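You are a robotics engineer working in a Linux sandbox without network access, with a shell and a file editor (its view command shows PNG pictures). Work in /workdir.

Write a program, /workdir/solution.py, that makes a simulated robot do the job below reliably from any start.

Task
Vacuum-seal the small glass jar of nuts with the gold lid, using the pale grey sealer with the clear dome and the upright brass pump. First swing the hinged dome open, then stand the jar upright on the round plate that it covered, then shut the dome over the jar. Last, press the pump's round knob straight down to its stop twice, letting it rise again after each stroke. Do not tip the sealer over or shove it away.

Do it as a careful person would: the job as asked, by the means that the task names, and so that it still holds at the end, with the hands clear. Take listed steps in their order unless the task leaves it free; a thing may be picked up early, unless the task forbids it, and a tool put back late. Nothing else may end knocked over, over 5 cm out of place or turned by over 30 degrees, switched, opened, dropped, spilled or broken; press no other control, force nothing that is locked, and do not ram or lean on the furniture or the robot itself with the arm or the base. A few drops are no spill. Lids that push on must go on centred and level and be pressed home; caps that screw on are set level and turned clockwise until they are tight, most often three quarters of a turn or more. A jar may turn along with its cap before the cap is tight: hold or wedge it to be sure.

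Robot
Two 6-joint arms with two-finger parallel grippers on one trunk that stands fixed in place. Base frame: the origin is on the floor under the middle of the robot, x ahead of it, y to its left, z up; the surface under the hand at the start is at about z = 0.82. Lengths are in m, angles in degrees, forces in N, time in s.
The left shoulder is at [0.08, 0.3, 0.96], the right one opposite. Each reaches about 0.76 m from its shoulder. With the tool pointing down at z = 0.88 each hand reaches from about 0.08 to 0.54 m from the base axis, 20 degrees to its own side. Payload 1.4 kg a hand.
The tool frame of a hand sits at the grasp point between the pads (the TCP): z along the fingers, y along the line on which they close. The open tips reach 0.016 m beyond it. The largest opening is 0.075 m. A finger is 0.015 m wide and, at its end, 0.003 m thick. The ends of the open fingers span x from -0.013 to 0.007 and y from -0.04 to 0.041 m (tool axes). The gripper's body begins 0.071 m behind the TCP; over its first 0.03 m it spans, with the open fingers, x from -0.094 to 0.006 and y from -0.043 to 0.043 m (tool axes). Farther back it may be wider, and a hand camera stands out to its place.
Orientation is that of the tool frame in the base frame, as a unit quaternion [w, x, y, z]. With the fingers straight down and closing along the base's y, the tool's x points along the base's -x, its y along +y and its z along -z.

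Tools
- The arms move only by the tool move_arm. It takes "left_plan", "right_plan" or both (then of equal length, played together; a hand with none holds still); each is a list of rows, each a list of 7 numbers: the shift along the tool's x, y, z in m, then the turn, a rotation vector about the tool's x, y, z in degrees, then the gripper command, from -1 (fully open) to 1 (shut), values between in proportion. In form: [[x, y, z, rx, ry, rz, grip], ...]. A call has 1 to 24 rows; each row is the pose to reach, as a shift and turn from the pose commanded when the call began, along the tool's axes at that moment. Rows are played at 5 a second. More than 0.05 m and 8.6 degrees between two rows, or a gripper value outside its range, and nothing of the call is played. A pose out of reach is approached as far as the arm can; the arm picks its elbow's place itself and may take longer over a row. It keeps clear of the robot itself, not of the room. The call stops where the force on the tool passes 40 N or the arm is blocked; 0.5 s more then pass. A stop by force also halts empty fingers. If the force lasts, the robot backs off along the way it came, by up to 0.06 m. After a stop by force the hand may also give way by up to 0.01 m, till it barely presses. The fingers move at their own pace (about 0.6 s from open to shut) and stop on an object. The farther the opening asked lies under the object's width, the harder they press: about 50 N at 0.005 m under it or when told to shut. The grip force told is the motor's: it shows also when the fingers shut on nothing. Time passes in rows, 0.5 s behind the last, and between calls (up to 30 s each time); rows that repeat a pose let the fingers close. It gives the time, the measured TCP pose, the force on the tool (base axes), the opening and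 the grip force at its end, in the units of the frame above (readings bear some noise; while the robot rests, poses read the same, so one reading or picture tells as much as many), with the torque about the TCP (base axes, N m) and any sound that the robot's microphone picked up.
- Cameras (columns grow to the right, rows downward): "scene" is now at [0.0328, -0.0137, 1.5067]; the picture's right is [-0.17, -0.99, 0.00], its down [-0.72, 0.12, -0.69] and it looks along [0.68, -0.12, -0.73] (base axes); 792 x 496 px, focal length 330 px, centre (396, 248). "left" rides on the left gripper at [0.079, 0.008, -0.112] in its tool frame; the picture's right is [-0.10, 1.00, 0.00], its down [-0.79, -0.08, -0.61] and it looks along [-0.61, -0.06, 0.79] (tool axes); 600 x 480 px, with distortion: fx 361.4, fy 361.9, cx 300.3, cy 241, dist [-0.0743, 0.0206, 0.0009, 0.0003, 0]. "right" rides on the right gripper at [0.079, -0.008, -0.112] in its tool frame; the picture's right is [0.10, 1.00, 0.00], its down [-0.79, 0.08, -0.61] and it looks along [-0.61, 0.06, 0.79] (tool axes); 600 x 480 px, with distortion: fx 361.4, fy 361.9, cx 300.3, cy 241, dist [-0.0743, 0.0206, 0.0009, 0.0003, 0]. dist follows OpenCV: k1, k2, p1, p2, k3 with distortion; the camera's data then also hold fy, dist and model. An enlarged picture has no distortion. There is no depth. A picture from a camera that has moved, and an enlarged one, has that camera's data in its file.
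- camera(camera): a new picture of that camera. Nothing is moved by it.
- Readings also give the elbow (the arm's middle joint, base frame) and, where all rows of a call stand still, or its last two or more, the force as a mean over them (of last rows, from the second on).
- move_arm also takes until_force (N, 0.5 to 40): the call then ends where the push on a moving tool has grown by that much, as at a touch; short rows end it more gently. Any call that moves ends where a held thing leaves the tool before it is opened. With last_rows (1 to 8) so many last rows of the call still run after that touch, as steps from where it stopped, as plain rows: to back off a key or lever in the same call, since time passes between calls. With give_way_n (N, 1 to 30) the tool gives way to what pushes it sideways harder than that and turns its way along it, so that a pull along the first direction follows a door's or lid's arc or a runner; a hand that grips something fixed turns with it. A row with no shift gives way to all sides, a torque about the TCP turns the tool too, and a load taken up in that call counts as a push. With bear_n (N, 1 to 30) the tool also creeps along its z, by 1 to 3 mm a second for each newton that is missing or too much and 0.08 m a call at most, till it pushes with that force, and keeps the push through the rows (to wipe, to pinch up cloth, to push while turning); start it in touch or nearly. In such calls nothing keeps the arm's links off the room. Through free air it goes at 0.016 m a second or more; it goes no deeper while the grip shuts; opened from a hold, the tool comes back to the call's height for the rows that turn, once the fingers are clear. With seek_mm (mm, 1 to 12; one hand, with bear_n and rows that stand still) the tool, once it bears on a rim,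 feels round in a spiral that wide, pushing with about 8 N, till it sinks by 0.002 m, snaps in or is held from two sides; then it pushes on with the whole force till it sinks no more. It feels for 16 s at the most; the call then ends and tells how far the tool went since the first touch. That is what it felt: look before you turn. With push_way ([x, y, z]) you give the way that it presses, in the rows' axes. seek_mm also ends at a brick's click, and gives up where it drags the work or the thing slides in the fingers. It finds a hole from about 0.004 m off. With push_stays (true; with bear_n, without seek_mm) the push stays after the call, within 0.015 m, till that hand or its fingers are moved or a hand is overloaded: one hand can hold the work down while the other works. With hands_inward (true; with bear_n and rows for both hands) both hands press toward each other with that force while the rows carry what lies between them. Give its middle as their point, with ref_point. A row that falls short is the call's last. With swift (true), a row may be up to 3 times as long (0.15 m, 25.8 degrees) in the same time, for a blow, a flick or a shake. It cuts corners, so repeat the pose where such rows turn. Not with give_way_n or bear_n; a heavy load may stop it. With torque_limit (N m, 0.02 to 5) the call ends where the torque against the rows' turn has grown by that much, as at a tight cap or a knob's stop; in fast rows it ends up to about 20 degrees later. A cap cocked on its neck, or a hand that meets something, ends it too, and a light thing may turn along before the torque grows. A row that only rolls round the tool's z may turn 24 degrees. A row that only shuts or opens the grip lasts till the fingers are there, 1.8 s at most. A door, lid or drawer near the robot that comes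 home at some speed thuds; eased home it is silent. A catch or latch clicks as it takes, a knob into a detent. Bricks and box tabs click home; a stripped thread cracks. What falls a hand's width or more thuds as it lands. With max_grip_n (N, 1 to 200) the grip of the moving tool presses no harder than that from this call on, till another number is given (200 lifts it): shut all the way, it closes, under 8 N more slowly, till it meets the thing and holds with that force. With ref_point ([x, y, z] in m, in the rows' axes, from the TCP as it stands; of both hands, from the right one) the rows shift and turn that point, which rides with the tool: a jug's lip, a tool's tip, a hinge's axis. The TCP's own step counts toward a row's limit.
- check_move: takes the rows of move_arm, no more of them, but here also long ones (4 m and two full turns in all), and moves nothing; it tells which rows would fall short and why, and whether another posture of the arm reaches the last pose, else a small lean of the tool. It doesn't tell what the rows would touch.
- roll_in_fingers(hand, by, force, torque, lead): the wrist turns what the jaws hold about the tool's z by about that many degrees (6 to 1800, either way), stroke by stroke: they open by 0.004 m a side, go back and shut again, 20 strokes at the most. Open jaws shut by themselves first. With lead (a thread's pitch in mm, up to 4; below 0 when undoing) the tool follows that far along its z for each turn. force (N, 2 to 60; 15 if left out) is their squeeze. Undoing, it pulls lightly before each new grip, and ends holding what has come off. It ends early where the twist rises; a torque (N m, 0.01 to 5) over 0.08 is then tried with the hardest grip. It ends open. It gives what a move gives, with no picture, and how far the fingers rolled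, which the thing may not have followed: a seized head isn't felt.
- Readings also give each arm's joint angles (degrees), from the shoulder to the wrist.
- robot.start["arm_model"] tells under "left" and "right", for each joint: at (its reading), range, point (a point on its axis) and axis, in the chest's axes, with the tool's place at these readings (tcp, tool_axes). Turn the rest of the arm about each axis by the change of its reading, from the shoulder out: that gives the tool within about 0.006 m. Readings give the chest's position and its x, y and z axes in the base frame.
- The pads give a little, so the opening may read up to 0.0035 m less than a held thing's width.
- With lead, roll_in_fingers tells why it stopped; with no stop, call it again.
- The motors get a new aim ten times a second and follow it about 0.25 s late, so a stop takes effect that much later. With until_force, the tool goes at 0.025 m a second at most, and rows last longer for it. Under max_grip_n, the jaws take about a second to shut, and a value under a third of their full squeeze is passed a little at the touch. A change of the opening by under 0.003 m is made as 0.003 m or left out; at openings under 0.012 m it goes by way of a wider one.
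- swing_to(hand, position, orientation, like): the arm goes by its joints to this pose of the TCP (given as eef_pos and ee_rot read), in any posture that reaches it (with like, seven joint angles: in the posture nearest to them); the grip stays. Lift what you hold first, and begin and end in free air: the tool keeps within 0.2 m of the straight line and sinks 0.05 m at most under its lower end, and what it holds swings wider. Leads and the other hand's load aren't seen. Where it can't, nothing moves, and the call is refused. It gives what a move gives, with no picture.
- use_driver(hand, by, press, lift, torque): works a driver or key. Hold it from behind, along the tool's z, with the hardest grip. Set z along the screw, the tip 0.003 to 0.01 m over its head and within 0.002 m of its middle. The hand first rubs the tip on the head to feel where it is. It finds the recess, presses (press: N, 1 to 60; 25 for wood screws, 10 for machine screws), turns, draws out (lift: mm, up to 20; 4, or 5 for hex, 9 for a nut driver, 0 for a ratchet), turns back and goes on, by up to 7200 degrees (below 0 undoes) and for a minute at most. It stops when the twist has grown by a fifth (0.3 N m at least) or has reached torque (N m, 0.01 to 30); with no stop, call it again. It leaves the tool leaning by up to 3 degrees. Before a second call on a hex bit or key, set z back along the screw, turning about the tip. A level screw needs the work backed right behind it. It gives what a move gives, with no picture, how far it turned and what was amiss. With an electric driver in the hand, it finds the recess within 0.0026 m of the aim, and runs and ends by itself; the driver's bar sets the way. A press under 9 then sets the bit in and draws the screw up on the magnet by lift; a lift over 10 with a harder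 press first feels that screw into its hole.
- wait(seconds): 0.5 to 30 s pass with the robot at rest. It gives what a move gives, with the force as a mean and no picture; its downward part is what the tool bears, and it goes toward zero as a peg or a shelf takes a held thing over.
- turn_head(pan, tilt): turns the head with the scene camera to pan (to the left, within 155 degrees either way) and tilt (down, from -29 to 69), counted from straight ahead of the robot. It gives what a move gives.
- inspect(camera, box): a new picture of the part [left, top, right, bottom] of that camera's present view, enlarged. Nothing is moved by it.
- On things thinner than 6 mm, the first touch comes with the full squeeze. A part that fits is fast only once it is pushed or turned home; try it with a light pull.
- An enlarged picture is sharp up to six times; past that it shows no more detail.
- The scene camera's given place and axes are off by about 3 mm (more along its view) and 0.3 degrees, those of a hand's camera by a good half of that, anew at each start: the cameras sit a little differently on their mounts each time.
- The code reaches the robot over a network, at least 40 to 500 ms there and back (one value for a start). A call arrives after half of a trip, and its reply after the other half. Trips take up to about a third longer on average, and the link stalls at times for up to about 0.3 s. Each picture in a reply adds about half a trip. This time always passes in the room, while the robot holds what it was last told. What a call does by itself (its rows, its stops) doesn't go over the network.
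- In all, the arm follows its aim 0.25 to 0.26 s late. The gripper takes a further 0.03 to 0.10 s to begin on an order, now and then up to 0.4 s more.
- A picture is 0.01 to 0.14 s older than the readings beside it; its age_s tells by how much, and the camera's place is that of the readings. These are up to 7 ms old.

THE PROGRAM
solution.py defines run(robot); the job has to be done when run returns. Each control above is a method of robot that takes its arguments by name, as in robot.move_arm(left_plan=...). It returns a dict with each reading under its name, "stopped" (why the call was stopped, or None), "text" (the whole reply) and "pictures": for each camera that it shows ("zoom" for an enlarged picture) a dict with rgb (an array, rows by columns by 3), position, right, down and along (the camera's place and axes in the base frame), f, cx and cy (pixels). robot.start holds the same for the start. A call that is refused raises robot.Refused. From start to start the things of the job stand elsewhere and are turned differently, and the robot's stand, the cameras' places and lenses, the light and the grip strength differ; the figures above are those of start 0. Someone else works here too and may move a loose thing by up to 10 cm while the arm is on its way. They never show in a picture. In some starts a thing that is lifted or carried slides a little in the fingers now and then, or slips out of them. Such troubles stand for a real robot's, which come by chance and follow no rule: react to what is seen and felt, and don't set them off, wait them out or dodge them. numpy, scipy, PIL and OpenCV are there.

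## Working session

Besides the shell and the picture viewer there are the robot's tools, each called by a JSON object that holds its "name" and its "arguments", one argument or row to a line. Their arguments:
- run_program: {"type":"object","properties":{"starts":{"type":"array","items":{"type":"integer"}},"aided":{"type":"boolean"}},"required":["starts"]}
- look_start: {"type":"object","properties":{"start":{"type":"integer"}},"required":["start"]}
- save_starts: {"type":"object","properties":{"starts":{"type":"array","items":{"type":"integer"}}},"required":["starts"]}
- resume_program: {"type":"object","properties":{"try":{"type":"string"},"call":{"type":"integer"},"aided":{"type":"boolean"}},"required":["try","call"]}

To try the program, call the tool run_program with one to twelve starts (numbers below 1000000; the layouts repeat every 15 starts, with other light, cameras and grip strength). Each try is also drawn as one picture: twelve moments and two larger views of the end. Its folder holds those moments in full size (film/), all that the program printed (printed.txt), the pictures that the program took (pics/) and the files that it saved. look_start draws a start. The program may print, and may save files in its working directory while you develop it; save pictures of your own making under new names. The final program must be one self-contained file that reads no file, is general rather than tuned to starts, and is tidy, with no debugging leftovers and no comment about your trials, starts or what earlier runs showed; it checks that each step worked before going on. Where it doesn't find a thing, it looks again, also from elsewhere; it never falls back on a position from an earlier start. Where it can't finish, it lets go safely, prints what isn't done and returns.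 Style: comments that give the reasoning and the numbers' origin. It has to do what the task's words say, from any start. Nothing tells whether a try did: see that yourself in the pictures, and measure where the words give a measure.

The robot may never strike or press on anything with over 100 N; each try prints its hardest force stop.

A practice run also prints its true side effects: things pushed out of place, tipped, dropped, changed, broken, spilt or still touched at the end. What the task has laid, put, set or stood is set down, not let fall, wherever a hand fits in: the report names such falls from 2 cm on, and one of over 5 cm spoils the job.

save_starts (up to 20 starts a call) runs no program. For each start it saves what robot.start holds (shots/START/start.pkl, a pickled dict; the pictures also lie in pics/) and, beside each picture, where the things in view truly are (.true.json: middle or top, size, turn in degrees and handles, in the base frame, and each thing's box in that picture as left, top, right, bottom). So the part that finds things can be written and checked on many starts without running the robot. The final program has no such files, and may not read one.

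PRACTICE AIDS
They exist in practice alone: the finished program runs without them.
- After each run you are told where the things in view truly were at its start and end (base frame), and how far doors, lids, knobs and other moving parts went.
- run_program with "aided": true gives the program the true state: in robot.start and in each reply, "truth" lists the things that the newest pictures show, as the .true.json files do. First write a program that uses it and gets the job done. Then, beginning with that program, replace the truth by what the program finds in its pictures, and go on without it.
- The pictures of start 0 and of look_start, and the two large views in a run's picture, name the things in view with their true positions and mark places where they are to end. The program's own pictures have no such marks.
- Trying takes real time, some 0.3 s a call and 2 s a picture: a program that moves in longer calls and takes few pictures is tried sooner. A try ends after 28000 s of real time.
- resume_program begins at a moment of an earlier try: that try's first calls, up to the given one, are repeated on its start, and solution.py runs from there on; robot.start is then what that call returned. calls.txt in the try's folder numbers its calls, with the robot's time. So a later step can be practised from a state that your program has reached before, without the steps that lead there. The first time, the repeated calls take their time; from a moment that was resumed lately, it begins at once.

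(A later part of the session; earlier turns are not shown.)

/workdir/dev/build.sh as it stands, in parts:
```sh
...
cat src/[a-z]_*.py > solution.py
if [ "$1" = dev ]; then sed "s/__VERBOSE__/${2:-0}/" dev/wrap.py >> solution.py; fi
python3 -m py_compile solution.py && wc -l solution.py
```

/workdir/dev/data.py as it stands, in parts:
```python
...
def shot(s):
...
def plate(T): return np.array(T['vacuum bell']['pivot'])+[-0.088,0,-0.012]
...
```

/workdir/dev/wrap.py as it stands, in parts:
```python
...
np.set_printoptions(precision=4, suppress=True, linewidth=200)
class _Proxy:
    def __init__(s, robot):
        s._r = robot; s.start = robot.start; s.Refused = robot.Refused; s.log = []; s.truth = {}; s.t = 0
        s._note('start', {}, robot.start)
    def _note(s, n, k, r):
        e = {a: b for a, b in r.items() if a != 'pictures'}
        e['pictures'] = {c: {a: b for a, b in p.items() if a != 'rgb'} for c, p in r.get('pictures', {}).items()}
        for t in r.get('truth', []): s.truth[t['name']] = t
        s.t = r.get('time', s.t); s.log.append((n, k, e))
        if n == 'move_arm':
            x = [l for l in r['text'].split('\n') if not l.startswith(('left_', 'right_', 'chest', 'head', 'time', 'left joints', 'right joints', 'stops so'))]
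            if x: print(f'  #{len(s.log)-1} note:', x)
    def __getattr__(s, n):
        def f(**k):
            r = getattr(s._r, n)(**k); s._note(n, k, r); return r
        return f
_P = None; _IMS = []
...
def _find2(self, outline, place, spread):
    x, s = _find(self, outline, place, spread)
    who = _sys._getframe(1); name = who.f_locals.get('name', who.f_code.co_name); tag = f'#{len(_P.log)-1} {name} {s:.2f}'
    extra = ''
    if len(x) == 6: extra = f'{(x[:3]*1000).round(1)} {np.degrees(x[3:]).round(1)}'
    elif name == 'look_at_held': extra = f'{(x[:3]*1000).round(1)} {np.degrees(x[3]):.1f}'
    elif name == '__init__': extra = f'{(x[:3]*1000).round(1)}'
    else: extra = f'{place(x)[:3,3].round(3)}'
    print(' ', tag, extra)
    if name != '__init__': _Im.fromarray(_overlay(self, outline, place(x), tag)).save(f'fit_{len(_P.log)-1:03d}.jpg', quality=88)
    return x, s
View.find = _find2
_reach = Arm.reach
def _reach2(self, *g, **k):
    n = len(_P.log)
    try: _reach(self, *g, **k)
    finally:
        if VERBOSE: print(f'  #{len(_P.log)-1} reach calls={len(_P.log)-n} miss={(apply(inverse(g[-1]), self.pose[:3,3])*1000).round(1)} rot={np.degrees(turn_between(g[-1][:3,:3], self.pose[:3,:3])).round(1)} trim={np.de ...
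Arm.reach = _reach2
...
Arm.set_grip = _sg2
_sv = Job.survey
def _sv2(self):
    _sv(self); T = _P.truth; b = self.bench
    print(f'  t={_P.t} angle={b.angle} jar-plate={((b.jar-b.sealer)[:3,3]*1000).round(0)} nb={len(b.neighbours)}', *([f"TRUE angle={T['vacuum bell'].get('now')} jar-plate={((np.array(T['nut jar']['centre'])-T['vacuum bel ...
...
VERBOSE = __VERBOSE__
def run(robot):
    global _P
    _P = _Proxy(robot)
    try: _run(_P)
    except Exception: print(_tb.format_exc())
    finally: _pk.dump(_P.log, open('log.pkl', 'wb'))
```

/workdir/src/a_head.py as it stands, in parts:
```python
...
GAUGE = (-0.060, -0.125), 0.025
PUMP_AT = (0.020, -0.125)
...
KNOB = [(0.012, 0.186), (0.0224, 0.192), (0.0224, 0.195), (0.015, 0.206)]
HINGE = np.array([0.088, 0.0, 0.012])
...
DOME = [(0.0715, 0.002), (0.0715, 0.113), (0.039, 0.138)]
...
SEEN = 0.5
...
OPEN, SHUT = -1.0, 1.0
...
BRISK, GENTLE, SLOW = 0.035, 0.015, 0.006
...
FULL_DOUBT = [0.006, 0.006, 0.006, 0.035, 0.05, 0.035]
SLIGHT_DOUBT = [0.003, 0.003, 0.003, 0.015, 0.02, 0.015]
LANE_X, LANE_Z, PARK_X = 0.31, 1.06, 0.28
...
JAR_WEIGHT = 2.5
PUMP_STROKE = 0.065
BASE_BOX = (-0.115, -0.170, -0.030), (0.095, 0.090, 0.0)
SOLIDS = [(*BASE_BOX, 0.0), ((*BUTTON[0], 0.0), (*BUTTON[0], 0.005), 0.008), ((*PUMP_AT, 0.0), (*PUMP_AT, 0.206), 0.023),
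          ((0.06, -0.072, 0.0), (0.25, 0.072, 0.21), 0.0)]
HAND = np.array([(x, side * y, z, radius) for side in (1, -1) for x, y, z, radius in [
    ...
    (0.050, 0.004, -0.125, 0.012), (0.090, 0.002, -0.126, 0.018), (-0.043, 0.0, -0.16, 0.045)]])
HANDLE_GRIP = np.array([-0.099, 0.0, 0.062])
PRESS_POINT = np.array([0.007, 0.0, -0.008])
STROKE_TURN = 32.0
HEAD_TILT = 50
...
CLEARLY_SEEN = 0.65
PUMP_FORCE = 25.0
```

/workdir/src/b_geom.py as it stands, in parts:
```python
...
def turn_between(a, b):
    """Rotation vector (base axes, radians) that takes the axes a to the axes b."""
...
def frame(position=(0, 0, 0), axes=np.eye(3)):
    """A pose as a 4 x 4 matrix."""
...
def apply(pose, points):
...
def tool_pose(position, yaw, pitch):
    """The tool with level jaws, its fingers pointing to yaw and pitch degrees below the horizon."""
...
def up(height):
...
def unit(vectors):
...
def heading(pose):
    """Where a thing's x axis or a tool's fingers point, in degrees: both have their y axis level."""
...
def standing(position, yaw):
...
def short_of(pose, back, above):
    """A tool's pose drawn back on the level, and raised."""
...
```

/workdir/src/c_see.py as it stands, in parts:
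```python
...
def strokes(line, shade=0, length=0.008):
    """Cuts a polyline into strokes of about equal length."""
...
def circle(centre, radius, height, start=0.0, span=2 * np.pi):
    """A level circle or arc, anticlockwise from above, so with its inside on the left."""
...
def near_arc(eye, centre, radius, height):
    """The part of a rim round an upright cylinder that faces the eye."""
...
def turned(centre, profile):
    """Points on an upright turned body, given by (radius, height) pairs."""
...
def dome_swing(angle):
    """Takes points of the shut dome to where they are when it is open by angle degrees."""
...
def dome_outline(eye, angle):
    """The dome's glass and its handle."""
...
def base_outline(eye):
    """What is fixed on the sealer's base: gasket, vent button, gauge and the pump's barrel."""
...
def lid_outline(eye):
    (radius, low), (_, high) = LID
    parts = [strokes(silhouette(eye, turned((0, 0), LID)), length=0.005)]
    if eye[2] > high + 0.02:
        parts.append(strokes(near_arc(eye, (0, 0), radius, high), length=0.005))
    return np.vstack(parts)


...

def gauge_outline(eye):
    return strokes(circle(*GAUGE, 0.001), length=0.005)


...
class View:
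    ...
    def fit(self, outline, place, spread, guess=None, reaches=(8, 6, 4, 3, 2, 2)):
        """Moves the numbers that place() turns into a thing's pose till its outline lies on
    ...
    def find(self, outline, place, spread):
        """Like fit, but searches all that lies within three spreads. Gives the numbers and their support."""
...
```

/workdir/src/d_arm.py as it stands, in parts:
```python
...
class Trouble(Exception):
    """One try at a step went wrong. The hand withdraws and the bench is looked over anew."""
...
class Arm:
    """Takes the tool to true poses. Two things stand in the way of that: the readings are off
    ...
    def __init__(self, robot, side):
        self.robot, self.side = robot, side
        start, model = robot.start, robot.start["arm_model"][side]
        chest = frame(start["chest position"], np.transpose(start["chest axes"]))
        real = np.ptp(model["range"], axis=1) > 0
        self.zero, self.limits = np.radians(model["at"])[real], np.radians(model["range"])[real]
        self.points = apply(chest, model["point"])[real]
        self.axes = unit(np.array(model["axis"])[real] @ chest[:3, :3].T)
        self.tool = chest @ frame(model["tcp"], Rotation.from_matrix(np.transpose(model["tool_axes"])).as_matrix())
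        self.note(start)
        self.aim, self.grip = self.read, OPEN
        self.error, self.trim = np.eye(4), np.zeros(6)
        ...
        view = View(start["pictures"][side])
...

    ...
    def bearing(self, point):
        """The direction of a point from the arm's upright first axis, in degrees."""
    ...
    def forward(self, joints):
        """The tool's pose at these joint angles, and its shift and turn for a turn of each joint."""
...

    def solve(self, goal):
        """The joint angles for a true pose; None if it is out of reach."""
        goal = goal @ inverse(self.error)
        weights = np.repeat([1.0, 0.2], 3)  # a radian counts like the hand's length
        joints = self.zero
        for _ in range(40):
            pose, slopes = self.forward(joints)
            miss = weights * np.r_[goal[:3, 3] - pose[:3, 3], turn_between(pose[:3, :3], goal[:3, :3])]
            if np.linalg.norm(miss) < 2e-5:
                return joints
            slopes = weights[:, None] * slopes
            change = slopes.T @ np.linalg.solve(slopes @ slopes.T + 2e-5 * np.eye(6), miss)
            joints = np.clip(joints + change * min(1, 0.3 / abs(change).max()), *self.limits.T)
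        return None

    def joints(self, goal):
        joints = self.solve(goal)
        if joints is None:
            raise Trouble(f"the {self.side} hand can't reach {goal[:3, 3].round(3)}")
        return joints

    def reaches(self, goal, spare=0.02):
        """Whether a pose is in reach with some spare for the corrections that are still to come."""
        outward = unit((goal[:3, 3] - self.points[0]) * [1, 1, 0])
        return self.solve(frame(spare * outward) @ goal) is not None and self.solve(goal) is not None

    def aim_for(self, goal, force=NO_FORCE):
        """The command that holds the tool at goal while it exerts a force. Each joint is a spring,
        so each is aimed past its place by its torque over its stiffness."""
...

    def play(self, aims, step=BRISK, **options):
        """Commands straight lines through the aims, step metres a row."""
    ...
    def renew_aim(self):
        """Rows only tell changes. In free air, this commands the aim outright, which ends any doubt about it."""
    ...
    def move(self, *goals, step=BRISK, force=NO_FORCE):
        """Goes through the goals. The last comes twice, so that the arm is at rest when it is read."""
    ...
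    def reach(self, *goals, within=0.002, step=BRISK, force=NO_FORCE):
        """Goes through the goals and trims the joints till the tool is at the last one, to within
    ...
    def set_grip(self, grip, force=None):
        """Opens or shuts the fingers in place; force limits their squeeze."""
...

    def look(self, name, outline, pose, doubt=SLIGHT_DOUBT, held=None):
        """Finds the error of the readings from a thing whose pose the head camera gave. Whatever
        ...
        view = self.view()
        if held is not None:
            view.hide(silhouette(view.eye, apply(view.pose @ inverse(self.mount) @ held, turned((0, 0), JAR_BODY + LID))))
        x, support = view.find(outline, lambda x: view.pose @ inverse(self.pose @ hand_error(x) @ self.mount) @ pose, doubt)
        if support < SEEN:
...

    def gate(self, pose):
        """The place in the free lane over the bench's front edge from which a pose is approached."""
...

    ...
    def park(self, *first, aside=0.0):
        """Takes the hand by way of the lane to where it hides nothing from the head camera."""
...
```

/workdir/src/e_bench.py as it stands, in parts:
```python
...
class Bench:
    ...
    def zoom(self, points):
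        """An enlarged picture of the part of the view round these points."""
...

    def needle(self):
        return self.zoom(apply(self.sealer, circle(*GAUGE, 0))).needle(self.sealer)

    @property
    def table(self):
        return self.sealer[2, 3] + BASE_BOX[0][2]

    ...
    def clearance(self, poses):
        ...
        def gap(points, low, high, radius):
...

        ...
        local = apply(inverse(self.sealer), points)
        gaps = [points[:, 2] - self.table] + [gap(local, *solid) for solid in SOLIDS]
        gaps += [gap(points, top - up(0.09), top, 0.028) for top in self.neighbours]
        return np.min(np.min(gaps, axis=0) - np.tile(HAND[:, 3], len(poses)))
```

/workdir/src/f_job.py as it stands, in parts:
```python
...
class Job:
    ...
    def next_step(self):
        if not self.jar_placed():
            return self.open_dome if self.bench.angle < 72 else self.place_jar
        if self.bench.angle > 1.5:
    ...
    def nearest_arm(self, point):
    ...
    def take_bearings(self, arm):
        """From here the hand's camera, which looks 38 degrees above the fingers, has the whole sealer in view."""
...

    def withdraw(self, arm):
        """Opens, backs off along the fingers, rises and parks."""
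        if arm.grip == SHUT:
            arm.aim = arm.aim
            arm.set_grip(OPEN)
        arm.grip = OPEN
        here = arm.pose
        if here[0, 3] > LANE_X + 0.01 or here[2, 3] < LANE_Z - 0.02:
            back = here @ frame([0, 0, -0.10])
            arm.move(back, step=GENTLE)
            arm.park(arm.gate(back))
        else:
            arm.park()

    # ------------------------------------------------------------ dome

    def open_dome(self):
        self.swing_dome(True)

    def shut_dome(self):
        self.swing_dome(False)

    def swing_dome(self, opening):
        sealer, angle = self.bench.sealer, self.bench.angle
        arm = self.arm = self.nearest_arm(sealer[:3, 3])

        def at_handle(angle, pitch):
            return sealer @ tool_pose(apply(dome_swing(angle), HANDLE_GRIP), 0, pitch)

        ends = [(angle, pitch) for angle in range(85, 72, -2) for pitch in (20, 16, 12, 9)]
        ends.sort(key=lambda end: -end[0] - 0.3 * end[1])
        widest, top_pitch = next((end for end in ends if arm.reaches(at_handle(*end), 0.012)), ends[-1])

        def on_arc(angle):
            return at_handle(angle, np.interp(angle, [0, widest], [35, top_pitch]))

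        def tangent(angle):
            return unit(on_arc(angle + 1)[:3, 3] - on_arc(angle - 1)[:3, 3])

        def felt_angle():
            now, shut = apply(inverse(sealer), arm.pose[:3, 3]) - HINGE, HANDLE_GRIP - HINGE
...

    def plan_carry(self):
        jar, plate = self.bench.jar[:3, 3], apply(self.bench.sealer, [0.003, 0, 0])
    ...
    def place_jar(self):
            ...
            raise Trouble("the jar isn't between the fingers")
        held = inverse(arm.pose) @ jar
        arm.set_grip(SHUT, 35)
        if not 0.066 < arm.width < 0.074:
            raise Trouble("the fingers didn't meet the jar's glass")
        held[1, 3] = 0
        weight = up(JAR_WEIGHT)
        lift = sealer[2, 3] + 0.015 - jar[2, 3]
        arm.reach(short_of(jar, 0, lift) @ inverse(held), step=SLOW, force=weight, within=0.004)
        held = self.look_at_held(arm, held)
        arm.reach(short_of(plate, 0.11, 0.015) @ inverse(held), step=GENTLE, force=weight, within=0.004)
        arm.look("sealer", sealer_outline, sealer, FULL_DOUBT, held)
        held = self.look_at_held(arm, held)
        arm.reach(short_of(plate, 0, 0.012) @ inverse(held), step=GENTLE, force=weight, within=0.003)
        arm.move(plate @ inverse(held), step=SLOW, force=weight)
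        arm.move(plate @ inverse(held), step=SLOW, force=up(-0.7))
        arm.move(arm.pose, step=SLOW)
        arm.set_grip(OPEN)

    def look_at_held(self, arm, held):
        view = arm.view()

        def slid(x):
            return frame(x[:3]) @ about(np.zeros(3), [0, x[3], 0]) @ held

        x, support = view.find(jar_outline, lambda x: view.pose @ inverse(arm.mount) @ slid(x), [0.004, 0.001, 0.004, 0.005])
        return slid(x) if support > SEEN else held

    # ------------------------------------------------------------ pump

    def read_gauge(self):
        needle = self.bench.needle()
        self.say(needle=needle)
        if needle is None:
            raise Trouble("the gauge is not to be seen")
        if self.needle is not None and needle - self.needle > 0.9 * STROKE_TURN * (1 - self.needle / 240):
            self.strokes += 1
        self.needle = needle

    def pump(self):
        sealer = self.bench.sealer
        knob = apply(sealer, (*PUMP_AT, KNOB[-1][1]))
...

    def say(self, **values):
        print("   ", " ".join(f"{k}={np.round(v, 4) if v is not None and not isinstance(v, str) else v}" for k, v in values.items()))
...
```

View /workdir/tmp/m2.png

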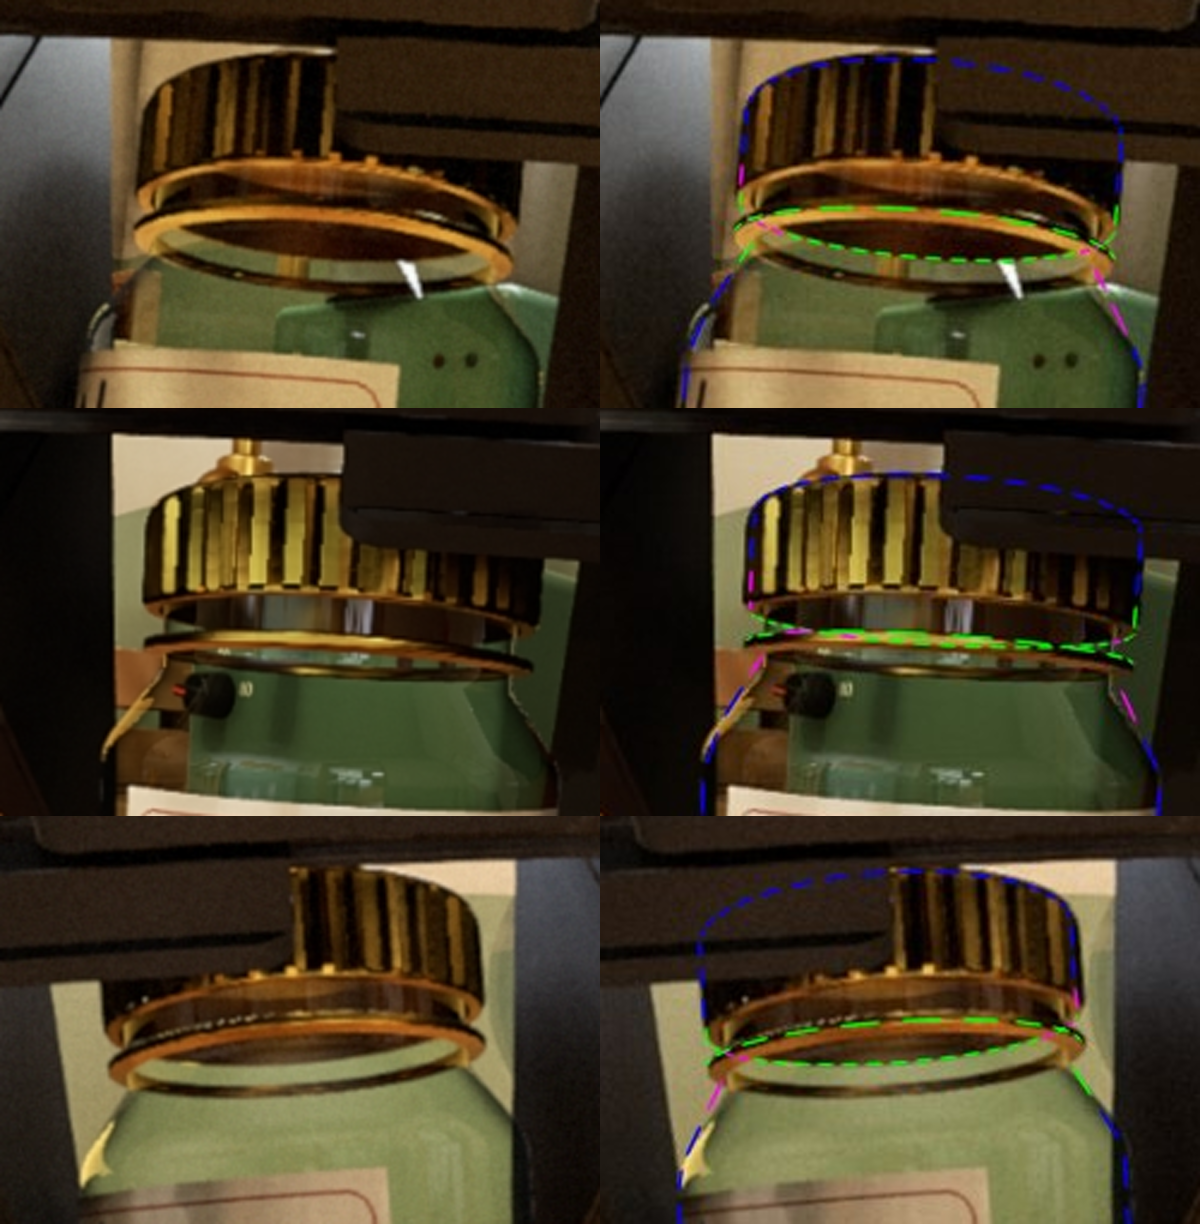

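```bash
cd /workdir; python3 - <<'E'
s=open('src/c_see.py').read()
s=s.replace('''    if eye[2] > high + 0.02:
        parts.append(strokes(near_arc(eye, (0, 0), radius, high), length=0.005))
''','''    if not low - 0.01 < eye[2] < high + 0.02:
        parts.append(strokes(near_arc(eye, (0, 0), radius, high if eye[2] > high else low), length=0.005))
''')
s=s.replace('''def gauge_outline(eye):
    return strokes(circle(*GAUGE, 0.001), length=0.005)
''','''def gauge_outline(eye):
    return strokes(circle(*GAUGE, 0.001), length=0.005)
''')
open('src/c_see.py','w').write(s)

s=open('src/d_arm.py').read()
a=s.index("    def solve("); b=s.index("    def aim_for(")
s=s[:a]+'''    def solve(self, goal):
        """The joint angles that come nearest to a true pose, and by how much they miss it."""
        goal = goal @ inverse(self.error)
        weights = np.repeat([1.0, 0.2], 3)  # a radian counts like the hand's length
        joints = self.zero
        for _ in range(60):
            pose, slopes = self.forward(joints)
            miss = weights * np.r_[goal[:3, 3] - pose[:3, 3], turn_between(pose[:3, :3], goal[:3, :3])]
            slopes = weights[:, None] * slopes
            damping = 2e-5 + 0.2 * np.linalg.norm(miss)
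            change = slopes.T @ np.linalg.solve(slopes @ slopes.T + damping * np.eye(6), miss)
            joints = np.clip(joints + change, *self.limits.T)
            if abs(change).max() < 1e-4:
                break
        return joints, np.linalg.norm(miss)

    def joints(self, goal):
        joints, miss = self.solve(goal)
        if miss > 0.015:
            raise Trouble(f"the {self.side} hand can't reach {goal[:3, 3].round(3)}")
        return joints

    def reaches(self, goal, spare=0.02):
        """Whether a pose is in reach with some spare for the corrections that are still to come."""
        outward = unit((goal[:3, 3] - self.points[0]) * [1, 1, 0])
        return all(self.solve(pose)[1] < 0.0005 for pose in (frame(spare * outward) @ goal, goal))

'''+s[b:]
s=s.replace("self.aim, self.grip = self.read, OPEN","self.aim, self.grip, self.held = self.read, OPEN, None")
s=s.replace("def look(self, name, outline, pose, doubt=SLIGHT_DOUBT, held=None):","def look(self, name, outline, pose, doubt=SLIGHT_DOUBT):")
s=s.replace("        if held is not None:\n","        if self.held is not None:\n").replace("inverse(self.mount) @ held, turned","inverse(self.mount) @ self.held, turned")
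s=s.replace('''    def gate(self''','''    def look_at_held(self):
        """The jar may slide in the fingers; this finds where it sits now."""
        view = self.view()
        seat = view.pose @ inverse(self.mount)
        x, support = view.find(jar_outline, lambda x: seat @ frame(x) @ self.held, [0.004, 0.001, 0.004])
        if support > SEEN:
            self.held = frame(x) @ self.held

    def gate(self''')
open('src/d_arm.py','w').write(s)

s=open('src/e_bench.py').read()
s=s.replace('''    def needle(self):
        return self.zoom(apply(self.sealer, circle(*GAUGE, 0))).needle(self.sealer)
''','''    def needle(self):
        """The gauge's reading. The base is fitted anew, since a turn of the sealer would pass for one of the needle."""
        close = self.zoom(apply(self.sealer, base_outline(self.wide.eye)[:, :3]))
        x = close.fit(base_outline, lambda x: self.sealer @ standing((*x[:2], 0), x[2]), [0.003, 0.003, 2.0])
        return close.needle(self.sealer @ standing((*x[:2], 0), x[2]))
''')
s=s.replace('''        gaps = [points[:, 2] - self.table] + [gap(local, *solid) for solid in SOLIDS]
''','''        dome = apply(dome_swing(self.angle), turned((0, 0), DOME))
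        solids = SOLIDS + [(dome.min(axis=0), dome.max(axis=0), 0)]
        gaps = [points[:, 2] - self.table] + [gap(local, *solid) for solid in solids]
''')
open('src/e_bench.py','w').write(s)

s=open('src/a_head.py').read()
s=s.replace(''', 0.023),
          ((0.06, -0.072, 0.0), (0.25, 0.072, 0.21), 0.0)]''',''', 0.023)]''')
s=s.replace("HANDLE_GRIP = np.array([-0.099, 0.0, 0.062])","HANDLE_GRIP = np.array([-0.097, 0.0, 0.055])")
s=s.replace("STROKE_TURN = 32.0","STROKE_SHARE, GAUGE_SPAN = 0.155, 240").replace("PUMP_FORCE = 25.0","PUMP_FORCE = 24.0")
s=s.replace("SLIGHT_DOUBT =","SOME_DOUBT = [0.005, 0.005, 0.005, 0.02, 0.03, 0.02]\nSLIGHT_DOUBT =")
open('src/a_head.py','w').write(s)

s=open('src/f_job.py').read()
a=s.index("    def withdraw("); b=s.index("    def plan_carry(")
s=s[:a]+'''    def withdraw(self, arm):
        """Opens, backs off along the fingers, rises and parks."""
        if arm.grip == SHUT:
            arm.set_grip(OPEN)
        arm.grip, arm.held = OPEN, None
        here = arm.pose
        if here[0, 3] > LANE_X + 0.01 or here[2, 3] < LANE_Z - 0.02:
            back = here @ frame([0, 0, -0.10])
            arm.move(back, step=GENTLE)
            arm.park(arm.gate(back))
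        else:
            arm.park()

    # ------------------------------------------------------------ dome

    def open_dome(self):
        self.swing_dome(True)

    def shut_dome(self):
        self.swing_dome(False)

    def swing_dome(self, opening):
        sealer, angle = self.bench.sealer, self.bench.angle
        arm = self.arm = self.nearest_arm(sealer[:3, 3])
        self.take_bearings(arm)
        skew = np.clip(arm.bearing(sealer[:3, 3]) - heading(sealer), -10, 10)

        def at_handle(angle, stretch):
            share = min(1.0, angle / 75)
            return sealer @ tool_pose(apply(dome_swing(angle), HANDLE_GRIP), share * stretch * skew, 35 - share * (15 + 12 * stretch))

        widest = next((a for a in range(85, 77, -1) if arm.reaches(at_handle(a, 1), 0.004)), 77) if opening else angle
        stretch = next((s for s in np.linspace(0, 1, 6) if arm.reaches(at_handle(widest, s), 0.012)), 1.0)

        def on_arc(angle):
            return at_handle(angle, stretch)

        def tangent(angle):
            return unit(on_arc(angle + 1)[:3, 3] - on_arc(angle - 1)[:3, 3])

        def felt_angle():
            now, shut = apply(inverse(sealer), arm.pose[:3, 3]) - HINGE, HANDLE_GRIP - HINGE
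            return np.degrees(np.arctan2(now[2], -now[0]) - np.arctan2(shut[2], -shut[0]))

        grasp = on_arc(angle)
        arm.reach(grasp @ frame([0, 0, -0.12]), grasp @ frame([0, 0, -0.045]), within=0.003)
        arm.look("dome", lambda eye: dome_outline(eye, angle), sealer, SOME_DOUBT)
        arm.reach(grasp @ frame([0, 0, -0.03]), step=GENTLE, within=0.003)
        arm.move(grasp, step=GENTLE)
        arm.set_grip(SHUT, 20)
        if not 0.005 < arm.width < 0.018:
            raise Trouble("the fingers missed the dome's handle")
        goal, sense = (widest, 1) if opening else (0, -1)
        push, log = 2.0, []
        for _ in range(14):
            left = sense * (goal - angle)
            stop = angle + sense * np.clip(0.6 * left, min(5, left), 18)
            arm.play([arm.aim_for(on_arc(a), sense * push * tangent(a)) for a in np.linspace(angle, stop, 7)[[1, 2, 3, 4, 5, 6, 6]]], GENTLE)
            if arm.width < 0.004:
                raise Trouble("the handle slipped out of the fingers")
            before, angle = angle, felt_angle()
            if sense * (goal - angle) < 1.5 or (left < 6 and abs(angle - before) < 0.7):
                break
            give = (arm.aim_for(on_arc(stop), tangent(stop)) - arm.aim_for(on_arc(stop)))[:3, 3] @ tangent(stop)
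            lag = sense * (on_arc(stop) - arm.pose)[:3, 3] @ tangent(stop)
            push = np.clip(push + np.clip(lag / (give + 0.001), -3, 3), 0, 25)
            log.append(f'{angle:.0f}/{push:.1f}')
        self.say(widest=widest, stretch=stretch, log=' '.join(log), angle=angle)
        if not opening:
            arm.move(on_arc(0), force=-(push + 3) * tangent(0), step=SLOW)
        arm.move(arm.pose, step=GENTLE)

    # ------------------------------------------------------------ jar

'''+s[b:]
a=s.index("        held = inverse(arm.pose) @ jar"); b=s.index("    def say(")
s=s[:a]+'''        held = inverse(arm.pose) @ jar
        arm.set_grip(SHUT, 35)
        if not self.holds(arm):
            raise Trouble("the fingers didn't meet the jar's glass")
        arm.held = frame([0, -held[1, 3], 0]) @ held
        lifted = short_of(jar, 0, sealer[2, 3] + 0.015 - jar[2, 3])
        try:
            self.carry(arm, lifted, step=SLOW)
            arm.look_at_held()
            self.carry(arm, short_of(plate, 0.11, 0.015))
            arm.look_at_held()
            arm.look("sealer", sealer_outline, sealer, SOME_DOUBT)
            self.carry(arm, short_of(plate, 0, 0.012), within=0.003)
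        except Trouble:
            if self.holds(arm):
                self.carry(arm, lifted)
                self.set_down(arm, jar)
            raise
        self.set_down(arm, plate)

    def holds(self, arm):
        return 0.066 < arm.width < 0.074

    def carry(self, arm, *places, step=GENTLE, within=0.004):
        arm.reach(*[place @ inverse(arm.held) for place in places], step=step, within=within, force=up(JAR_WEIGHT))
        if not self.holds(arm):
            raise Trouble("the jar slipped out of the fingers")

    def set_down(self, arm, place):
        goal = place @ inverse(arm.held)
        arm.play([arm.aim_for(goal, up(force)) for force in (JAR_WEIGHT, -0.7, -0.7)], SLOW)
        arm.move(arm.pose, step=SLOW)

    # ------------------------------------------------------------ pump

    def read_gauge(self):
        needle = self.bench.needle()
        if needle is None:
            raise Trouble("the gauge is not to be seen")
        if self.needle is not None:
            share = (needle - self.needle) / (GAUGE_SPAN - self.needle) / STROKE_SHARE
            self.say(needle=needle, share=share)
            self.strokes += share > 0.92
        self.needle = needle

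    def pump(self):
        sealer = self.bench.sealer
        knob = apply(sealer, (*PUMP_AT, KNOB[-1][1]))
        arm = self.arm = self.nearest_arm(knob)
        touch = tool_pose(knob, arm.bearing(knob), 8) @ frame(-PRESS_POINT)
        self.take_bearings(arm)
        arm.grip = 0.85
        arm.reach(short_of(arm.pose, 0, 0.08), short_of(touch, 0.10, 0.04), short_of(touch, 0.04, 0.03), within=0.004)
        arm.look("pump", knob_outline, sealer, SOME_DOUBT)
        while self.strokes < 2:
            arm.reach(short_of(touch, 0, 0.015), step=GENTLE, within=0.003)
            arm.look("pump", knob_outline, sealer)
            arm.reach(short_of(touch, 0, 0.004), step=SLOW, within=[0.004, 0.0015, 0.003])
            down = [arm.aim_for(short_of(touch, 0, -share * PUMP_STROKE), up(-share * self.pump_force)) for share in np.linspace(0, 1, 11)]
            above = arm.aim_for(short_of(touch, 0, 0.03))
            try:
                arm.play(down[1:] + down[-1:] + down[-2::-1] + [above], 0.0499)
            except Trouble:
                arm.play([above])
                arm.renew_aim()
            before = self.strokes
            self.read_gauge()
            if self.strokes == before:
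                self.pump_force = min(self.pump_force + 4, 33)
                raise Trouble("the gauge shows less than a full stroke")

'''+s[b:]
s=s.replace("self.bench.angle < 72","self.bench.angle < 75")
open('src/f_job.py','w').write(s)

s=open('dev/wrap.py').read()
s=s.replace("class _Proxy:",'''import builtins as _bi
_OUT = []
def print(*a):
    t = ' '.join(str(x) for x in a); _OUT.append(t)
    if not t.startswith('  ') or 'note:' in t: _bi.print(t)
_LOOKS = []
class _Proxy:''')
s=s.replace("extra = f'{(x[:3]*1000).round(1)} {np.degrees(x[3]):.1f}'","extra = f'{(x[:3]*1000).round(1)}'")
s=s.replace("    print(' ', tag, extra)\n","""    print(' ', tag, extra)
    L = who.f_locals
    if isinstance(L.get('self'), Arm) and name != '__init__':
        a = L['self']; _LOOKS.append(dict(call=len(_P.log)-1, name=name, side=a.side, pose=a.pose, read=a.read, mount=a.mount, held=a.held, width=a.width, thing=L.get('pose'), doubt=spread, x=x, support=s, angle=_JOB[0].bench.angle))
""")
s=s.replace("_sv = Job.survey","_JOB = []\n_sv = Job.survey").replace("    _sv(self); T","    _JOB[:] = [self]; _sv(self); T")
s=s.replace("    finally: _pk.dump(_P.log, open('log.pkl', 'wb'))","    finally: _pk.dump(_P.log, open('log.pkl', 'wb')); _pk.dump(_LOOKS, open('looks.pkl', 'wb')); open('dev.txt', 'w').write('\\n'.join(_OUT) + '\\n')")
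s=s.replace("        if VERBOSE: print","        print")
open('dev/wrap.py','w').write(s)
E
dev/build.sh dev 0; cat > dev/p2.py <<'E'
import sys,time; sys.path.insert(0,'dev')
from hv import *
class R: pass
r=R(); r.start=shot(0)[0]; A=[Arm(r,s) for s in('right','left')]
for s in range(15):
    d,T=shot(s); sealer=frame(plate(T)); arm=A[int(plate(T)[1]>0)]
    skew = np.clip(arm.bearing(sealer[:3, 3]) - heading(sealer), -10, 10)
    def at_handle(angle, stretch):
        share = min(1.0, angle / 75)
        return sealer @ tool_pose(apply(dome_swing(angle), HANDLE_GRIP), share * stretch * skew, 35 - share * (15 + 12 * stretch))
    t=time.time()
    widest = next((a for a in range(85, 70, -1) if arm.reaches(at_handle(a, 1), 0.004)), 0)
    stretch = next((s for s in np.linspace(0, 1, 6) if arm.reaches(at_handle(widest, s), 0.012)), 1.0)
    q,m=arm.solve(at_handle(widest,stretch)); q2,m2=arm.solve(at_handle(widest+4,stretch))
    print(s,widest,round(stretch,1),np.degrees(q).round(0),np.degrees(q2).round(0),round(m2*1000,1),round(time.time()-t,2))
E
python3 dev/p2.py
```

```text
1053 solution.py
0 85 0.6 [ 28.  54.  42.   8. 112.   5.] [ 28.  60.  31.  12. 111.   5.] 0.0 0.02
1 79 1.0 [ 21.  64.  28.   6. 100.   1.] [ 20.  72.  14.  12. 100.   1.] 5.8 0.06
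2 84 1.0 [ 21.  63.  30.   5. 100.   1.] [ 20.  72.  14.  12. 100.   1.] 4.8 0.04
3 85 0.0 [ 29.  27.  81.   5. 117.  11.] [ 28.  30.  77.   5. 116.  10.] 0.0 0.01
4 85 0.0 [ 27.  40.  61.  11. 115.  10.] [ 26.  43.  56.  13. 115.  10.] 0.0 0.01
5 85 0.0 [ 22.  34.  70.   7. 111.   8.] [ 21.  37.  66.   8. 110.   8.] 0.0 0.01
6 85 0.0 [ 22.  34.  71.   7. 110.   8.] [ 21.  37.  67.   8. 110.   8.] 0.0 0.01
7 77 1.0 [ 26.  62.  31.   5. 106.   2.] [ 25.  71.  14.  12. 105.   2.] 4.2 0.07
8 85 0.2 [ 30.  52.  41.  17. 117.   9.] [ 29.  59.  30.  21. 116.   9.] 0.0 0.02
9 82 1.0 [ 26.  62.  31.   5. 106.   2.] [ 25.  72.  14.  12. 105.   2.] 4.0 0.04
10 84 1.0 [ 21.  62.  31.   5. 100.   1.] [ 20.  72.  14.  12. 100.   1.] 4.1 0.04
11 85 0.4 [ 29.  53.  43.  11. 114.   7.] [ 29.  58.  33.  16. 114.   7.] 0.0 0.02
12 85 0.0 [ 30.  45.  52.  16. 118.  11.] [ 30.  49.  45.  18. 118.  11.] 0.0 0.01
13 85 0.0 [ 23.  27.  82.   3. 112.   8.] [ 22.  30.  78.   4. 111.   8.] 0.0 0.01
14 85 0.0 [ 15.  43.  55.  12. 104.   5.] [ 15.  48.  48.  15. 104.   5.] 0.0 0.01
```

```bash
cd /workdir; ls; ls src dev runs | head -100; wc -l src/*.py dev/wrap.py; cat dev/build.sh
```

```text
__pycache__
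dev
pics
runs
shots
show.py
solution.py
src
start0
tmp
dev:
S.py
build.sh
bundle.py
data.py
draw.py
e2.py
e3.py
e4.py
e5.py
e6.py
e7.py
e8.py
hv.py
k1.py
k2.py
kin.py
lay.py
lib.py
mont.py
p1.py
p2.py
t1.py
t2.py
t3.py
v1.py
v10.py
v2.py
v3.py
v4.py
v5.py
v6.py
v7.py
v8.py
v9.py
vis.py
wrap.py

runs:
002_start0
003_start0
004_start0
005_start0
006_start0
007_start0
008_start1
008_start11
008_start14
008_start3
008_start4
008_start6
009_start1
010_start0
011_start1
011_start12
011_start3

src:
a_head.py
b_geom.py
c_see.py
d_arm.py
e_bench.py
f_job.py
   56 src/a_head.py
   70 src/b_geom.py
  316 src/c_see.py
  185 src/d_arm.py
   98 src/e_bench.py
  250 src/f_job.py
   78 dev/wrap.py
 1053 total
#!/bin/bash
# usage: build.sh final | dev [verbose]
cd /workdir
cat src/[a-z]_*.py > solution.py
if [ "$1" = dev ]; then sed "s/__VERBOSE__/${2:-0}/" dev/wrap.py >> solution.py; fi
python3 -m py_compile solution.py && wc -l solution.py
```

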